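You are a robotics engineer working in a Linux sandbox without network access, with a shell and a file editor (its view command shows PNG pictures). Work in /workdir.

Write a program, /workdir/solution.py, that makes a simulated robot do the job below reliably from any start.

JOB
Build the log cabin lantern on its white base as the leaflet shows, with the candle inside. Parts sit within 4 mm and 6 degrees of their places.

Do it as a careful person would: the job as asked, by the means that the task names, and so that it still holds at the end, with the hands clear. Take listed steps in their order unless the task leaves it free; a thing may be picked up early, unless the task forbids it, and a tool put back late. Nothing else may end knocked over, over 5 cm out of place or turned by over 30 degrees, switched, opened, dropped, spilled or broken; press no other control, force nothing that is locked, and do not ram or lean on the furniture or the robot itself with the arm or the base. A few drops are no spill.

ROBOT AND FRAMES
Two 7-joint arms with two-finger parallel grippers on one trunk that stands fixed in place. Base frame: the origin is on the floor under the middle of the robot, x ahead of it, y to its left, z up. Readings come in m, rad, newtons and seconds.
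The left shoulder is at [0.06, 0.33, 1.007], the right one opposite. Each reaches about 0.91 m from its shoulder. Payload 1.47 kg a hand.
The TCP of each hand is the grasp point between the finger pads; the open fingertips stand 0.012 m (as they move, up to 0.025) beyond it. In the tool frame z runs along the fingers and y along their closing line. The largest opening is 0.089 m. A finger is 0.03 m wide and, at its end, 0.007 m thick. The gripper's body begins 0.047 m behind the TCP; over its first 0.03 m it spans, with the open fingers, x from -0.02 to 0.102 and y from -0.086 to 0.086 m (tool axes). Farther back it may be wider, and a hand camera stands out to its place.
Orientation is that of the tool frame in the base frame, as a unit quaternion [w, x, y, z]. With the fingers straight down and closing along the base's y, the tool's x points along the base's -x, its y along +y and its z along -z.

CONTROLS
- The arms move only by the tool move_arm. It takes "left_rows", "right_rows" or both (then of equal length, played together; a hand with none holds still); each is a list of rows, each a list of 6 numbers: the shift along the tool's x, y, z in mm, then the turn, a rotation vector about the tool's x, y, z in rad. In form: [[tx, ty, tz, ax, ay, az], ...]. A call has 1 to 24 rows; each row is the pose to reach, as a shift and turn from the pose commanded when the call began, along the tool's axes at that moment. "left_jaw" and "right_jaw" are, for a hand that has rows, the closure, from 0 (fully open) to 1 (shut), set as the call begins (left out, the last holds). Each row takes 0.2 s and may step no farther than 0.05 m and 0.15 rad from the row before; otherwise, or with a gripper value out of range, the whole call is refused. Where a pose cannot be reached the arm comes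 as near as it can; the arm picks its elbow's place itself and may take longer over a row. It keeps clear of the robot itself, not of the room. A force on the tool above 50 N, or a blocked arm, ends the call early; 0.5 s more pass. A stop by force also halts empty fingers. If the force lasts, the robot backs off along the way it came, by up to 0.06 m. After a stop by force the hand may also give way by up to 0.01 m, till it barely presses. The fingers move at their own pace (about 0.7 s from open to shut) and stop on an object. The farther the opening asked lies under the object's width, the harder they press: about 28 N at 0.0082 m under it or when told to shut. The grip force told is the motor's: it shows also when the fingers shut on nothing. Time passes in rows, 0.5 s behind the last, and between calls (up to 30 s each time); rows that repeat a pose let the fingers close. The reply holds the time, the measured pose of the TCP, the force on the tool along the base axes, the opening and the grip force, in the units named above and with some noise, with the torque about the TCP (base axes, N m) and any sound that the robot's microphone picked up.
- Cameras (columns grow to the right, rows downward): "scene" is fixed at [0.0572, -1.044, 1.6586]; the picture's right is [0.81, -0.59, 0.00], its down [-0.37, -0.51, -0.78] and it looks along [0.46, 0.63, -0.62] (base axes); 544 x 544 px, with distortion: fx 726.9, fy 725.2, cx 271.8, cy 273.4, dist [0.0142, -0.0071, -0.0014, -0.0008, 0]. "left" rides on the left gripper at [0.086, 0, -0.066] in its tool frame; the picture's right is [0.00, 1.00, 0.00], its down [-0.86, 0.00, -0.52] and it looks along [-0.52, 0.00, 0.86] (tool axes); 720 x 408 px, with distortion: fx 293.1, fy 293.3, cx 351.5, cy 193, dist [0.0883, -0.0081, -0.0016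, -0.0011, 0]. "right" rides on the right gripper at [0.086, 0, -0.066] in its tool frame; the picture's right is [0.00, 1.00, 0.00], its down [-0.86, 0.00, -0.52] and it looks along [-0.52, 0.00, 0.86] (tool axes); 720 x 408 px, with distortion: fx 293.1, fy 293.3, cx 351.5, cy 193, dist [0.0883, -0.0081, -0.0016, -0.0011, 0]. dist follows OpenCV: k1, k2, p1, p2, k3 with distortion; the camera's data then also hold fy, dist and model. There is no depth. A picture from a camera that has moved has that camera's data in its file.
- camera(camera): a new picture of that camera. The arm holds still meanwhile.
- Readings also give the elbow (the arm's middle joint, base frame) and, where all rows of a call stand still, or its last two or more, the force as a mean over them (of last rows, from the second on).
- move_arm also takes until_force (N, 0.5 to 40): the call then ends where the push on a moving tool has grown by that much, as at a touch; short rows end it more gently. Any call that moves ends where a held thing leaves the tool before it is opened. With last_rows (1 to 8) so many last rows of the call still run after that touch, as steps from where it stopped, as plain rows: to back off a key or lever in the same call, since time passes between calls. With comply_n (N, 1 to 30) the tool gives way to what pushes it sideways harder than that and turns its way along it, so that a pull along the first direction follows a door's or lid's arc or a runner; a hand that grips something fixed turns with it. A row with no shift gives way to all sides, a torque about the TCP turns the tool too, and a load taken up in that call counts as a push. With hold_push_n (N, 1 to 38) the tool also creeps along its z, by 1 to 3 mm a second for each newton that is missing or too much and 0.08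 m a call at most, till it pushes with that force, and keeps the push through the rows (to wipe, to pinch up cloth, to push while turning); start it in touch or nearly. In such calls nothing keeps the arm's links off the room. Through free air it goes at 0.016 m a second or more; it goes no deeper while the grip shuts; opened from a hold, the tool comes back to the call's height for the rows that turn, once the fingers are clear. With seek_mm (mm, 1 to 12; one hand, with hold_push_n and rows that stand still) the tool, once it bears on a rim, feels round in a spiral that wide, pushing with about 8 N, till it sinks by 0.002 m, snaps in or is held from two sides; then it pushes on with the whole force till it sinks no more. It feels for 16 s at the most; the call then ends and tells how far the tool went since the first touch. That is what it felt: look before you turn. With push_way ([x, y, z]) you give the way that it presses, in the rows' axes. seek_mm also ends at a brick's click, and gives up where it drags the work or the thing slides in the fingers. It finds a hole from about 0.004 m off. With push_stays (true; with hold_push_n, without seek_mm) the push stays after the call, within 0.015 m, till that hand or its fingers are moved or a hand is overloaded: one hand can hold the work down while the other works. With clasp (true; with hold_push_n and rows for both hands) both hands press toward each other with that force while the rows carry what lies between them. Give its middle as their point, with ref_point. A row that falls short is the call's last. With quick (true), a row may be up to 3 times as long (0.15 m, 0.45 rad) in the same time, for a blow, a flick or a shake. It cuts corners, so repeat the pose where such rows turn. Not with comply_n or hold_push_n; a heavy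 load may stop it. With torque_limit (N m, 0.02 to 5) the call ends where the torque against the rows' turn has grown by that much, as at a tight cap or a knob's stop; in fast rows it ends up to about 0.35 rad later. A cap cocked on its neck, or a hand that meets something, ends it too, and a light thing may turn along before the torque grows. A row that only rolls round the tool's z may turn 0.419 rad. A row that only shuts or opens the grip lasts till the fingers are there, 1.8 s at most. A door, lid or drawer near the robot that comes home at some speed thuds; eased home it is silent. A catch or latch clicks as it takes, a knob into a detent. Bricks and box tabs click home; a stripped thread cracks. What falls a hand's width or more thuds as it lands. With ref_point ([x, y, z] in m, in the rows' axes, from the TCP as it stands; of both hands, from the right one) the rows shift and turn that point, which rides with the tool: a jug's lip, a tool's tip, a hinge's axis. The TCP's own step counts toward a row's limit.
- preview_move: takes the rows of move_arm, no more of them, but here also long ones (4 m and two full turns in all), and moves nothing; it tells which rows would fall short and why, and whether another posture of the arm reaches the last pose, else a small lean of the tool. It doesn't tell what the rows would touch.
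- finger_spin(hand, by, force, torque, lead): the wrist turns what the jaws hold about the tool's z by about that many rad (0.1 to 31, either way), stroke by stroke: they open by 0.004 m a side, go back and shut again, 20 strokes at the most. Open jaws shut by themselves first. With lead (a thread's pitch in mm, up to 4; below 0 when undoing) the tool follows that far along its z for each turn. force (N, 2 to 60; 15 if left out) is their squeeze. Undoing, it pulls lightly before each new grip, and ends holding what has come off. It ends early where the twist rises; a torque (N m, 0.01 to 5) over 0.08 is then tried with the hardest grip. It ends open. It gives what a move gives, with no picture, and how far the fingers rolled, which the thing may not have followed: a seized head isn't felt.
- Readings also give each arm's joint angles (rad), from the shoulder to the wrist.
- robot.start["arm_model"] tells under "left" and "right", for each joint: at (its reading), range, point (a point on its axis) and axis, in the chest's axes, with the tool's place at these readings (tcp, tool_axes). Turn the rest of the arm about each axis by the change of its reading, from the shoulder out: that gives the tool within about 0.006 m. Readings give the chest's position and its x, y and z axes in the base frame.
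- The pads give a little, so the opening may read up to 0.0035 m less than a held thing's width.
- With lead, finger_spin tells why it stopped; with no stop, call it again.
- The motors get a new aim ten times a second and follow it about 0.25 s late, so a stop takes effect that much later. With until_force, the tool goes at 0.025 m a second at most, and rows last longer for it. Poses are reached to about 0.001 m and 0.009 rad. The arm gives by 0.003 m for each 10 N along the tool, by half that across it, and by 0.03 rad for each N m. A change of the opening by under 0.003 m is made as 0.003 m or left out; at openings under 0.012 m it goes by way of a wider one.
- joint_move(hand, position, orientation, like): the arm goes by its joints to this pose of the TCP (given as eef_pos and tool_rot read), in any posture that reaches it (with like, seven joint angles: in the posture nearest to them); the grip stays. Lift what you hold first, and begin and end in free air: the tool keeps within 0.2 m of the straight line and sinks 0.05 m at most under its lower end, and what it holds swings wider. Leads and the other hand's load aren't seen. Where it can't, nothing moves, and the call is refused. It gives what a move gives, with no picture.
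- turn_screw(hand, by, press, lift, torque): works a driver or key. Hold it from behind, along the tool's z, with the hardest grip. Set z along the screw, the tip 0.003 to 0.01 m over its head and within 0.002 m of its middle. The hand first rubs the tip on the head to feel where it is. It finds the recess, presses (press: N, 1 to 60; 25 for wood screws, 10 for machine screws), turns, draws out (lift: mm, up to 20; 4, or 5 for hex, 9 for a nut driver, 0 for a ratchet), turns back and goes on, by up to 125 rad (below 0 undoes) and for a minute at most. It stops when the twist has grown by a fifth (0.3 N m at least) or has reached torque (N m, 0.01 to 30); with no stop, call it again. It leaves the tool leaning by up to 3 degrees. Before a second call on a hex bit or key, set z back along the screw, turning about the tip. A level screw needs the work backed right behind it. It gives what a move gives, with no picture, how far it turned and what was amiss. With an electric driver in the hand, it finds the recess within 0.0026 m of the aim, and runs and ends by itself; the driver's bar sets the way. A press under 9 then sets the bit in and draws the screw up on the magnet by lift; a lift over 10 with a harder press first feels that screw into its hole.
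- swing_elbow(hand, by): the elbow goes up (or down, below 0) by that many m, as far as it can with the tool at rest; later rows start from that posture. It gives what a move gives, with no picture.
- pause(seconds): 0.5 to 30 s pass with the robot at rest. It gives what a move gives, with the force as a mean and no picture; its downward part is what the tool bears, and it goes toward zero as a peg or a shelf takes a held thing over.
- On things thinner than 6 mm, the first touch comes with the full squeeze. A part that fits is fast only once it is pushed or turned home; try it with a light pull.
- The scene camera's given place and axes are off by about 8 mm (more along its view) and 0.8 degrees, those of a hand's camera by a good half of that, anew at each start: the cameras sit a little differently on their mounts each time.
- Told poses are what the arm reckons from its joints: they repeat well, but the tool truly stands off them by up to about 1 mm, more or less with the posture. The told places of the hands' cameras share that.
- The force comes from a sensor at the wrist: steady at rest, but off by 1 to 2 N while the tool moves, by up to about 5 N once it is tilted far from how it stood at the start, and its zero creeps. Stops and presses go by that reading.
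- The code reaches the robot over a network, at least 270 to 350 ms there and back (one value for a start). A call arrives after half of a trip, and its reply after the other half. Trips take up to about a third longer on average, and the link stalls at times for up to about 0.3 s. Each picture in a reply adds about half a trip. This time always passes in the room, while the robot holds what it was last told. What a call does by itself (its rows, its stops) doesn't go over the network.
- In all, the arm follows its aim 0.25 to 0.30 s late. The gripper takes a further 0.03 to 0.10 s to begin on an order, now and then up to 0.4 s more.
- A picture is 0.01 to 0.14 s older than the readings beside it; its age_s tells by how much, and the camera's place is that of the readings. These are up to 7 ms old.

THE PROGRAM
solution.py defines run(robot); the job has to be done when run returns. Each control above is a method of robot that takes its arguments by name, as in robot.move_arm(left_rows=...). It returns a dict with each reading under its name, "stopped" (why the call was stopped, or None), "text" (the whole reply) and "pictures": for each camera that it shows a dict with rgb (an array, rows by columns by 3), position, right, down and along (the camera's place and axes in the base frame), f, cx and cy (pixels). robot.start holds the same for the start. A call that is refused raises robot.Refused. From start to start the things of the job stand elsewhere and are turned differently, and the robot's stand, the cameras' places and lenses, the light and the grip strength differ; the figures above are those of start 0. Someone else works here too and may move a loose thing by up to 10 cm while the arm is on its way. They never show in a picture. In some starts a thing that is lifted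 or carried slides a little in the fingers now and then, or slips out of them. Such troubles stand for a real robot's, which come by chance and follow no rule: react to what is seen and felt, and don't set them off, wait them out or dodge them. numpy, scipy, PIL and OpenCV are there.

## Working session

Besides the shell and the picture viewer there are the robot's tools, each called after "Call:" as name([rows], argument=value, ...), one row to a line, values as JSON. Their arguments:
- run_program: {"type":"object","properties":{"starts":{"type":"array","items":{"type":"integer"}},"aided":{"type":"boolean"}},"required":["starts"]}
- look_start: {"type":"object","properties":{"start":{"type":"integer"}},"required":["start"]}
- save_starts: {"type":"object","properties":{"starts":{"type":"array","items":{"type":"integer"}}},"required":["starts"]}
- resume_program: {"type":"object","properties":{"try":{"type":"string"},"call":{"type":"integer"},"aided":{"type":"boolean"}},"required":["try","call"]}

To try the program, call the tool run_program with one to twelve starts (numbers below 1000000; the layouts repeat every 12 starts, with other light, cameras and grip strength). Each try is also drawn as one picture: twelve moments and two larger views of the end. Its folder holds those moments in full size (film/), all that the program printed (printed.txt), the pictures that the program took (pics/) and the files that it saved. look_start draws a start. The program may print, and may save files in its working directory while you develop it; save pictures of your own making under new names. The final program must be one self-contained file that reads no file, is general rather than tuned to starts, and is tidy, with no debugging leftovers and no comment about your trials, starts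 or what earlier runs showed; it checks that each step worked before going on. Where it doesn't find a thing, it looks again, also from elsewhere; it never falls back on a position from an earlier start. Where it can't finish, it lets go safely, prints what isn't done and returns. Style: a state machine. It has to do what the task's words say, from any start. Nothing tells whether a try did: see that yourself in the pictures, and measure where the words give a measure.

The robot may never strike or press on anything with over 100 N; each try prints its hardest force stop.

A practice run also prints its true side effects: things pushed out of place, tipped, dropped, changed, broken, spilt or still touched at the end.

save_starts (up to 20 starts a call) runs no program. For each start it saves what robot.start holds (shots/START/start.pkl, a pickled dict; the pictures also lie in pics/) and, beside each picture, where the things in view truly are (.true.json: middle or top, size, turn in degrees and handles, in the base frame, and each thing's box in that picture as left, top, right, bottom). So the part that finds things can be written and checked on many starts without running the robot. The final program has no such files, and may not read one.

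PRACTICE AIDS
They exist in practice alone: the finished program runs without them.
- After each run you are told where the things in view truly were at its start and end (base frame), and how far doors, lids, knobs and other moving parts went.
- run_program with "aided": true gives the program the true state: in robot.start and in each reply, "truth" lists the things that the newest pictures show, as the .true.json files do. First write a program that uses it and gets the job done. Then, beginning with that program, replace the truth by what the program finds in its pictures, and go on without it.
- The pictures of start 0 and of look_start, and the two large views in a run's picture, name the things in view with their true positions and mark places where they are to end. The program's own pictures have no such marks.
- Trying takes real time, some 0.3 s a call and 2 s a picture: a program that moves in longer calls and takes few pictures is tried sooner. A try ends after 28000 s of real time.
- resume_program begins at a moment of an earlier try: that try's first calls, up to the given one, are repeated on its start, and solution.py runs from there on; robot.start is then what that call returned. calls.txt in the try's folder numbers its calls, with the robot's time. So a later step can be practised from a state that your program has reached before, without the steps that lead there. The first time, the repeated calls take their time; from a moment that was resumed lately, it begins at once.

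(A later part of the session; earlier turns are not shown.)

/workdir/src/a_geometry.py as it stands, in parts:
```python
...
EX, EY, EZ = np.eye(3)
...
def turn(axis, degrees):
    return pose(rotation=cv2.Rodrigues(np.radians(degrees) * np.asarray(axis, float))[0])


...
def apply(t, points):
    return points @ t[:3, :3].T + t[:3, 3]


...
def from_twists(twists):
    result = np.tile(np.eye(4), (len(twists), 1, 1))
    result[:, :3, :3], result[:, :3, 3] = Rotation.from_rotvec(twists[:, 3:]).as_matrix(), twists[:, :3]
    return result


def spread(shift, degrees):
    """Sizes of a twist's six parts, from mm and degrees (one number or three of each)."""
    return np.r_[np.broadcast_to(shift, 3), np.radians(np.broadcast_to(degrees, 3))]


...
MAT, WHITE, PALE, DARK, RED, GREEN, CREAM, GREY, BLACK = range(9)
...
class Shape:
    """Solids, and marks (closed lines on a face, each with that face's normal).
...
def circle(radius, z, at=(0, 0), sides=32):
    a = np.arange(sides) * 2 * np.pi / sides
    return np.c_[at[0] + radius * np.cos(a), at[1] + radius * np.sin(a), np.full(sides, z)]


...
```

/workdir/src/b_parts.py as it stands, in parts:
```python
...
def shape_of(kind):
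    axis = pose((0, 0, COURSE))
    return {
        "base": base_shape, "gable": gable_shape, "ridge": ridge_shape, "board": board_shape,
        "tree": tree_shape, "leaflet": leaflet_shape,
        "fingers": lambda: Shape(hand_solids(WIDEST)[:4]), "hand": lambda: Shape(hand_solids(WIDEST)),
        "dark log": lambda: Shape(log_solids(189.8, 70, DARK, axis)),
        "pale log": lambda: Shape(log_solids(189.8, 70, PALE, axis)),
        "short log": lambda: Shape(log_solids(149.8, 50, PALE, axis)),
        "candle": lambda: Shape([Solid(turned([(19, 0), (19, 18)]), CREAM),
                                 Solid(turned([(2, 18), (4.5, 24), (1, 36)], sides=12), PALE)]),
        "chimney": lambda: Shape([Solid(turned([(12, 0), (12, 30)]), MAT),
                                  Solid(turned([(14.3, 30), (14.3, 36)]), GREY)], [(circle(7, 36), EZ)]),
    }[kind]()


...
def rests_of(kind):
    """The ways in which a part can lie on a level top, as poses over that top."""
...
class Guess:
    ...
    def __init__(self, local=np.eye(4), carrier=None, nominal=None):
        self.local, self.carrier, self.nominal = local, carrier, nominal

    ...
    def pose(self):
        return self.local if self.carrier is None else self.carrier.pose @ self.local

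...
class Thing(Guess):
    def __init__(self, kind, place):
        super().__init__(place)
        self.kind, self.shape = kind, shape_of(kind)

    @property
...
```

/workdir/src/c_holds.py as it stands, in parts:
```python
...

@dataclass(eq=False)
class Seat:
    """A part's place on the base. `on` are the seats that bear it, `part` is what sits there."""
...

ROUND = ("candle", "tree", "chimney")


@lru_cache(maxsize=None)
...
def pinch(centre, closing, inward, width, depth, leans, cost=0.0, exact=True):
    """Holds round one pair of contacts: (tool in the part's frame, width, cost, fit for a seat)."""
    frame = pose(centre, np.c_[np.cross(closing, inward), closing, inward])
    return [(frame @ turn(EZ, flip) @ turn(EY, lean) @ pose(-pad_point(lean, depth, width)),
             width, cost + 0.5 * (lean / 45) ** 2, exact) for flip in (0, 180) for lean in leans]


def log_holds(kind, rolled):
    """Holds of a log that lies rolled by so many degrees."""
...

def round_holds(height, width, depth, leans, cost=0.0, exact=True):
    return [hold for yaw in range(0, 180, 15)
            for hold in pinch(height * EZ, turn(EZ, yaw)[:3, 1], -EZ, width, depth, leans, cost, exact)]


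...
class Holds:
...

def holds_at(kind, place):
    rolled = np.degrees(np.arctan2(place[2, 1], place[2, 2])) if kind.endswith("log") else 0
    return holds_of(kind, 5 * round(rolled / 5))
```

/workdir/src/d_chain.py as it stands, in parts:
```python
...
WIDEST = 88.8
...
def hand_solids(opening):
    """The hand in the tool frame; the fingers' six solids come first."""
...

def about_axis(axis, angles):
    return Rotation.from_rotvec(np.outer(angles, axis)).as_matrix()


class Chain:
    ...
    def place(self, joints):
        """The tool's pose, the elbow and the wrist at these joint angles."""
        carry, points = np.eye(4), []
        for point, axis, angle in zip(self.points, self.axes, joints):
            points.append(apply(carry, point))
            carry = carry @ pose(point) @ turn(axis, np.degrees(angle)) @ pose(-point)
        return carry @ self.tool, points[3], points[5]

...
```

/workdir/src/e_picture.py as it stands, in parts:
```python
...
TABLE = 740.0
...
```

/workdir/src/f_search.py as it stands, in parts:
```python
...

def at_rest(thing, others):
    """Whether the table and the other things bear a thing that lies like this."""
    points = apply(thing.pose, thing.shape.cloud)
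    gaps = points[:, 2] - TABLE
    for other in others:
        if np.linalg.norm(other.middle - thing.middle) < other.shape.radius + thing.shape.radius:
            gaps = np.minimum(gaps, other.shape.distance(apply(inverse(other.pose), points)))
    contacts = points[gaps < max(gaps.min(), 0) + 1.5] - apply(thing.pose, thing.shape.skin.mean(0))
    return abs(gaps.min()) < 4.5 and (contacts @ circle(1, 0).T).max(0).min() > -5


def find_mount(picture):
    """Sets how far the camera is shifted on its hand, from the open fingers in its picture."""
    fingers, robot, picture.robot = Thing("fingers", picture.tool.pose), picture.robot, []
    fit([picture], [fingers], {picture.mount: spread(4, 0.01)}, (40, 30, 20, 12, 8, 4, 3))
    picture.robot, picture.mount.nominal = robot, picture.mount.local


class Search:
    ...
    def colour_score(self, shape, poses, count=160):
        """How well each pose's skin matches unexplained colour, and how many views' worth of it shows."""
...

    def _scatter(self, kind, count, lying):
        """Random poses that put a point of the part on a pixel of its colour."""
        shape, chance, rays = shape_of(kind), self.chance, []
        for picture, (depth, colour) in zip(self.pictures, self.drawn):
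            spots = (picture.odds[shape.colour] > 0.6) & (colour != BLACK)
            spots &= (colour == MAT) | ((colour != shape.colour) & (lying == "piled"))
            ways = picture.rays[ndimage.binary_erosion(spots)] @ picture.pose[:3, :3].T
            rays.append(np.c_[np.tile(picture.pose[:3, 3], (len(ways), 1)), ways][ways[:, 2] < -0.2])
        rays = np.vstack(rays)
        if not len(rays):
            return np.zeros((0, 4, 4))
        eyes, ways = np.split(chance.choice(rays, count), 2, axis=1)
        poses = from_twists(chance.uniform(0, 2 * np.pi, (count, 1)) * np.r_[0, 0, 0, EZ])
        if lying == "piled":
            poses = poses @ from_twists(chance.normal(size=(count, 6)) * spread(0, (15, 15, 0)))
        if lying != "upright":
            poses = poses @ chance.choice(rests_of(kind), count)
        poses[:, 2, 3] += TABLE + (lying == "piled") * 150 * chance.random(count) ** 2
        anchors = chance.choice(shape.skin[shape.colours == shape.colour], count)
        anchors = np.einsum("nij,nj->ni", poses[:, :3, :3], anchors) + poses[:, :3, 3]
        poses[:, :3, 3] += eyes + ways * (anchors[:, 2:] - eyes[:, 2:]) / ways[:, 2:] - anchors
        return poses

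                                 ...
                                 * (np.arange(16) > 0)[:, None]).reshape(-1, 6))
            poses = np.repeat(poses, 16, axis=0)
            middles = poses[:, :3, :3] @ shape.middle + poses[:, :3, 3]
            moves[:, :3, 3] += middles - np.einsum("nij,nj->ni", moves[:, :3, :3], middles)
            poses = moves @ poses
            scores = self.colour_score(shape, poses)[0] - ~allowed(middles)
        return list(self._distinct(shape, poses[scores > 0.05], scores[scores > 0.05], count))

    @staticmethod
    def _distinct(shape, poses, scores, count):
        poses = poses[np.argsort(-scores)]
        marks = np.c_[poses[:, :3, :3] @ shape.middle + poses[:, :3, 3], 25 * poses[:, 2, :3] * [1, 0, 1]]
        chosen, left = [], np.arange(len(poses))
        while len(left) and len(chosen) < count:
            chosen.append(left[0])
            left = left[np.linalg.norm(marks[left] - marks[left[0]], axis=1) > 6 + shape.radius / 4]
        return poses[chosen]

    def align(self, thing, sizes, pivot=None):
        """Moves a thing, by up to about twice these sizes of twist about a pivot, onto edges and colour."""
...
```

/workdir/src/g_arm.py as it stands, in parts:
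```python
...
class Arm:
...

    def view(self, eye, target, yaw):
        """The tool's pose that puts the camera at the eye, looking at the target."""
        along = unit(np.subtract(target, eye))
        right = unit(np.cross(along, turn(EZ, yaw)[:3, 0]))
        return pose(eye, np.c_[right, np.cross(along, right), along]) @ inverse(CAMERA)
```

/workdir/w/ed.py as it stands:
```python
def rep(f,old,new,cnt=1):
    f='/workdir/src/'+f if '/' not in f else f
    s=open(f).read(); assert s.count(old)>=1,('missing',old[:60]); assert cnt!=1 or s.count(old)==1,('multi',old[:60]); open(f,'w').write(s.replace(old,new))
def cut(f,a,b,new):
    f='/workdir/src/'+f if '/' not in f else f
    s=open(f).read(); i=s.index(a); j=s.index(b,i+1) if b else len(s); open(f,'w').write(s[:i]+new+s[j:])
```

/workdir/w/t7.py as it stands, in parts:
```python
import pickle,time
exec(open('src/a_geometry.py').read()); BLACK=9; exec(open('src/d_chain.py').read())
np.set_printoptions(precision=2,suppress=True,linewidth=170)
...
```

```bash
cd /workdir && cp -r src /workdir/w/src_017 && cat > w/e1.py <<'EOF'
exec(open('/workdir/w/ed.py').read())
cut('c_holds.py','def round_holds','@dataclass\nclass Holds','''def round_holds(height, width, depth, leans, cost=0.0, exact=True, tilt=0):
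    """Holds across an upright round body, from a side that is tilted so many degrees from its top."""
    frames = [turn(EZ, yaw) @ turn(EY, tilt) for yaw in range(0, 360 if tilt % 180 else 180, 15)]
    return [hold for frame in frames
            for hold in pinch(height * EZ, frame[:3, 1], -frame[:3, 2], width, depth, leans, cost, exact)]


def upright_holds(kind):
    leans, all_round = range(-60, 61, 10), range(-180, 180, 15)
    if kind == "gable":
        return [hold for x in (-45, -30, 0, 30, 45)
                for hold in pinch((x, 0, 42 - abs(x) / 3), EY, -EZ, 22.2, 14, all_round, (x / 35) ** 2)]
    if kind == "ridge":
        return [hold for x in (-35, -18, 0, 18, 35)
                for hold in pinch((x, 0, 15), EY, -EZ, 18, 10, leans, 0.3 * (x / 30) ** 2)
                ] + round_holds(32, 8, 5.2, leans, 1.0, False)
    if kind == "board":
        return [hold for x in (-30, 0, 30)
                for hold in pinch((x, 0, 18), EY, -EZ, 14, 3.8, leans, 0.5 * (x / 30) ** 2)
                ] + [hold for side in (-1, 1) for y in (-15, 0, 15)
                     for hold in pinch((92 * side, y, 9.9), EZ, -side * EX, 5.6, 7, leans, 2 + abs(y) / 30)]
    return round_holds(*WAISTS[kind], range(-120, 121, 10))


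def fallen_holds(kind):
    """Further holds, for a part that lies on its side or on its head."""
    leans, holds = range(-60, 61, 15), []
    if kind in ROUND:
        height, width, _ = WAISTS[kind]
        return round_holds(height, width, 7, leans, 0.5, tilt=90) + round_holds(height, width, 5, leans, 1, tilt=180)
    for side in (-1, 1):
        if kind == "gable":
            holds += pinch((0, 0, 33.1), EZ, side * EY, 66.3, 9, leans, 1.0, False)
        elif kind == "ridge":
            holds += [hold for x in (-35, 35) for hold in pinch((x, 0, 14.2), EZ, side * EY, 22.1, 7, leans, 1.0, False)]
            holds += pinch((35 * side, 0, 12), EY, EZ, 18, 8, leans, 1.0, False)
        else:
            holds += pinch((51.5 * side, 0, 3), EY, EZ, 44, 3, leans, 1.5, False)
            holds += pinch((15 * side, 0, 9.9), EY, EZ, 80.4, 6, leans, 1.5, False)
            holds += pinch((0, 32 * side, 9.9), EZ, -side * EY, 5.6, 7, leans, 2.5, False)
    return holds


@lru_cache(maxsize=None)
def holds_of(kind, tipped=0):
    if kind.endswith("log"):
        holds = log_holds(kind, tipped)
    else:
        holds = upright_holds(kind) + (fallen_holds(kind) if tipped else [])
    return Holds(*map(np.array, zip(*holds)))


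''')
cut('c_holds.py','def holds_at',None,'''def holds_at(kind, place):
    if kind.endswith("log"):
        return holds_of(kind, 5 * round(np.degrees(np.arctan2(place[2, 1], place[2, 2])) / 5))
    return holds_of(kind, int(place[2, 2] < 0.8))
''')
rep('c_holds.py','''ROUND = ("candle", "tree", "chimney")
''','''ROUND = ("candle", "tree", "chimney")
WAISTS = {"candle": (12, 38, 5.5), "tree": (40.5, 34, 9), "chimney": (33, 28.6, 10)}  # height, width, depth
''')
EOF
python3 w/e1.py; ls w/*.pkl; sed -n 1,40p w/t10.py
```

```text
w/cal7.pkl
w/cal7b.pkl
w/cal7c.pkl
w/cal7d.pkl
w/col.pkl
w/layouts.pkl
w/sur.pkl
w/sur_12.pkl
w/sur_18.pkl
exec(open('/workdir/w/dev.py').read())
out={}
for k in map(int,sys.argv[1:]):
    t0=time.process_time()
    V,M=survey_pics(k)
    for v in V: v.read_colours([])
    find_mount(V[3]); find_mount(V[6])
    mat=find_mat(V); T=truth(k)
    base=find_base(V,mat)
    free={m:spread((.1,.1,.5),.5) for m in M.values()}; free[base]=spread((8,8,.3),(.05,.05,3))
    fit(V,[base],free,(6,5,4,3,2))
    free.update({v.tool:spread(.7,.08) for v in V}); 
    leaf=find_leaflet(V,mat,[base]); foot=apply(leaf.pose,np.array([(10,-215,0),(400,-215,0),(400,215,0),(10,215,0)]))[:,:2]
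    ok=lambda x:within(x,mat)&~within(x,foot)
    se=Search(V,[base,leaf])
    print(k,'t%.1f'%(time.process_time()-t0),end=' ')
    kinds=['board','board','gable','gable','ridge','dark log','dark log']+['pale log']*4+['short log']*4+['tree','tree','candle','chimney']
    for bar in(.55,.55,.55,.5,.5):
        for t in se.collect(kinds,ok,'upright',bar): kinds.remove(t.kind)
        print('left',len(kinds),end=' ')
        B=[t for t in se.known if t is not leaf]
        free.update({b:spread((2,2,.1),(.05,.05,2)) for b in B}); free.update({m:spread((.3,.3,.5),.5) for m in M.values()})
        fit(V,B,free,(4,3,2,1.5)); se=Search(V,se.known)
        if not kinds: break
    e=[min([np.linalg.norm(o.pose[:3,3]-t.pose[:3,3]) for t in B if o.kind==t.kind]+[999]) for o in T]
    print(kinds,'maxerr %.1f t%.1f'%(max(e),time.process_time()-t0),*[tw(inverse(m.nominal)@m.local) for m in M.values()],np.array([v.tool.pose[2,3]-v.tool.carrier.pose[2,3] for v in V]).round(1))
    out[k]=({h:M[h].local for h in M},[v.tool.local for v in V],[(b.kind,b.pose) for b in se.known],mat)
pickle.dump(out,open('w/sur_%s.pkl'%sys.argv[1],'wb'))
```

```bash
cd /workdir && cat > w/e2.py <<'EOF'
exec(open('/workdir/w/ed.py').read())
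# parts
rep('b_parts.py','''        "fingers": lambda: Shape(hand_solids(WIDEST)[:4]), "hand": lambda: Shape(hand_solids(WIDEST)),
''','')
rep('b_parts.py','''    def __init__(self, kind, place):
        super().__init__(place)
        self.kind, self.shape = kind, shape_of(kind)
''','''    def __init__(self, kind, place, shape=None):
        super().__init__(place)
        self.kind, self.shape = kind, shape or shape_of(kind)
''')
rep('d_chain.py','''def about_axis(''','''@lru_cache(maxsize=None)
def hand_shape(opening):
    return Shape(hand_solids(opening))


def about_axis(''')
rep('f_search.py','''    fingers, robot, picture.robot = Thing("fingers", picture.tool.pose), picture.robot, []
''','''    fingers = Thing("fingers", picture.tool.pose, Shape(hand_solids(WIDEST)[:4]))
    robot, picture.robot = picture.robot, []
''')
# search
cut('f_search.py','    def _scatter(','    @staticmethod\n    def _distinct','''    def _lay(self, shape, poses):
        """Raises or lowers each pose till the part touches what lies under it.

        Gives the poses, and by how far each one's middle overhangs what would bear it.
        """
        relief = ndimage.grey_erosion(ndimage.grey_closing(height_map(self.known), 3), 2)
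        points = shape.cloud[::len(shape.cloud) // 300 + 1] @ poses[:, :3, :3].transpose(0, 2, 1)
        gaps = points[..., 2] + poses[:, 2:3, 3] - relief[cells_of(points + poses[:, None, :3, 3])]
        poses = poses.copy()
        poses[:, 2, 3] -= gaps.min(1)
        points -= (poses[:, :3, :3] @ shape.skin.mean(0))[:, None]
        slack = 6 * (gaps - gaps.min(1, keepdims=True))
        borne = np.min([(points @ way - slack).max(1) for way in circle(1, 0, sides=12)], axis=0)
        return poses, np.maximum(-borne - 5, 0)

    def _scatter(self, kind, count, lying):
        """Random poses that put a point of the part on a pixel of its colour."""
        shape, chance, rays = shape_of(kind), self.chance, []
        for picture, (depth, colour) in zip(self.pictures, self.drawn):
            spots = (picture.odds[shape.colour] > 0.6) & (colour != BLACK) & (colour != shape.colour)
            spots &= (colour == MAT) | (lying == "piled")
            ways = picture.rays[ndimage.binary_erosion(spots)] @ picture.pose[:3, :3].T
            rays.append(np.c_[np.tile(picture.pose[:3, 3], (len(ways), 1)), ways][ways[:, 2] < -0.2])
        rays = np.vstack(rays)
        if not len(rays):
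            return np.zeros((0, 4, 4))
        eyes, ways = np.split(chance.choice(rays, count), 2, axis=1)
        poses = from_twists(chance.uniform(0, 2 * np.pi, (count, 1)) * np.r_[0, 0, 0, EZ])
        if lying == "piled":
            tilts = chance.normal(size=(count, 6)) * spread(0, (40, 40, 0)) * chance.random((count, 1)) ** 2
            poses = poses @ from_twists(tilts)
        if lying != "upright":
            fallen = chance.random(count) < (0.6 if lying == "piled" else 1)
            poses[fallen] = poses[fallen] @ chance.choice(rests_of(kind), fallen.sum())
        poses[:, 2, 3] += TABLE + (lying == "piled") * 160 * chance.random(count) ** 1.5
        anchors = chance.choice(shape.skin[shape.colours == shape.colour], count)
        anchors = np.einsum("nij,nj->ni", poses[:, :3, :3], anchors) + poses[:, :3, 3]
        poses[:, :3, 3] += eyes + ways * (anchors[:, 2:] - eyes[:, 2:]) / ways[:, 2:] - anchors
        return poses

    def propose(self, kind, allowed, lying, count=4):
        """The best few distinct poses by colour, among those whose middles `allowed` accepts.

        A part may be sought lying "upright" or "fallen" on the table, or "piled" on anything.
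        """
        shape, piled = shape_of(kind), lying == "piled"

        def judge(poses, samples):
            poses, overhangs = self._lay(shape, poses) if piled else (poses, 0)
            refused = ~allowed(poses[:, :3, :3] @ shape.middle + poses[:, :3, 3])
            return poses, self.colour_score(shape, poses, samples)[0] - overhangs / 200 - refused

        poses = self._scatter(kind, 200000 if piled else 20000, lying)
        middles = poses[:, :3, :3] @ shape.middle + poses[:, :3, 3]
        near = ndimage.maximum_filter(height_map(self.known), int(shape.radius))[cells_of(middles)]
        poses = poses[allowed(middles) & (~np.array(piled) | (near > np.maximum(middles[:, 2] - 40, TABLE)))]
        poses = poses[:{"upright": 700, "fallen": 1500, "piled": 12000}[lying]]
        if not len(poses):
            return []
        poses, scores = judge(poses, 80)
        freedom = np.r_[1, 1, 0, np.array([2 * piled, 2 * piled, 1]) / shape.radius] * np.sqrt(shape.radius / 80)
        for size, keep in ((14, 24), (12, 20), (10, 16), (7, 12), (5, 8), (3, 5), (2, 3), (1.2, 2)) * (1 + piled):
            poses = self._distinct(shape, poses, scores, (keep + count) * (1 + 2 * piled))
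            moves = from_twists((self.chance.normal(size=(len(poses), 16, 6)) * size * freedom
                                 * (np.arange(16) > 0)[:, None]).reshape(-1, 6))
            poses = np.repeat(poses, 16, axis=0)
            middles = poses[:, :3, :3] @ shape.middle + poses[:, :3, 3]
            moves[:, :3, 3] += middles - np.einsum("nij,nj->ni", moves[:, :3, :3], middles)
            poses, scores = judge(moves @ poses, 160)
        return list(self._distinct(shape, poses[scores > 0.05], scores[scores > 0.05], count))

''')
rep('f_search.py','''def at_rest(''','''def cells_of(points):
    """The cells of a height map that lie under the points."""
    return tuple(np.clip((points[..., i] + 800 * i) // 2, 0, 799).astype(int) for i in (0, 1))


def height_map(things):
    heights = np.full((800, 800), TABLE)
    for thing in things:
        points = apply(thing.pose, np.vstack([thing.shape.skin, thing.shape.points]))
        np.maximum.at(heights, cells_of(points), points[:, 2])
    return heights


def at_rest(''')
rep('f_search.py','''        relief = ndimage.grey_erosion(ndimage.grey_closing(height_map(self.known), 3), 2)
''','')
rep('f_search.py','''    def _lay(self, shape, poses):
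        """Raises or lowers each pose till the part touches what lies under it.
''','''    @staticmethod
    def _lay(shape, poses, relief):
        """Raises or lowers each pose till the part touches the height map.
''')
rep('f_search.py','''        shape, piled = shape_of(kind), lying == "piled"

''','''        shape, piled = shape_of(kind), lying == "piled"
        relief = ndimage.grey_erosion(ndimage.grey_closing(height_map(self.known), 5), 2) if piled else None

''')
rep('f_search.py','self._lay(shape, poses) if','self._lay(shape, poses, relief) if')
rep('f_search.py','''        near = ndimage.maximum_filter(height_map(self.known), int(shape.radius))[cells_of(middles)]
        poses = poses[allowed(middles) & (~np.array(piled) | (near > np.maximum(middles[:, 2] - 40, TABLE)))]
        poses = poses[:{"upright": 700, "fallen": 1500, "piled": 12000}[lying]]
''','''        chosen = allowed(middles)
        if piled:
            highest = ndimage.maximum_filter(relief, int(shape.radius))[cells_of(middles)]
            chosen &= highest > np.maximum(middles[:, 2] - 40, TABLE)
        poses = poses[chosen][:{"upright": 700, "fallen": 1500, "piled": 12000}[lying]]
''')
# arm
rep('g_arm.py','''    def view(self''','''    def body(self):
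        return Thing("hand", self.tool.pose, hand_shape(round(self.opening)))

    def view(self''')
EOF
python3 w/e2.py; grep -h -A40 "LINE_UP" runs/01[37]_start*/log.txt | awk '/LINE_UP/{f=1} /LOWER|PUT_BACK/{f=0} f&&/see/' | sed 's/.*see //; s/moved.*//' | awk '{n=NF; e=substr($(n-2),2); c=substr($(n-1),2); s=substr($n,2); print e+0.5*c, $0}' | sort -n | head -8
```

```text
0.585 chimney e0.65 c-0.13 s0.96 
0.625 chimney e0.69 c-0.13 s0.96 
0.645 chimney e0.71 c-0.13 s0.96 
0.685 chimney e0.78 c-0.19 s0.99 
0.74 chimney e0.82 c-0.16 s0.99 
0.75 dark log e0.47 c0.56 s0.93 
0.77 chimney e0.76 c0.02 s0.99 
0.77 chimney e0.76 c0.02 s0.99 
```

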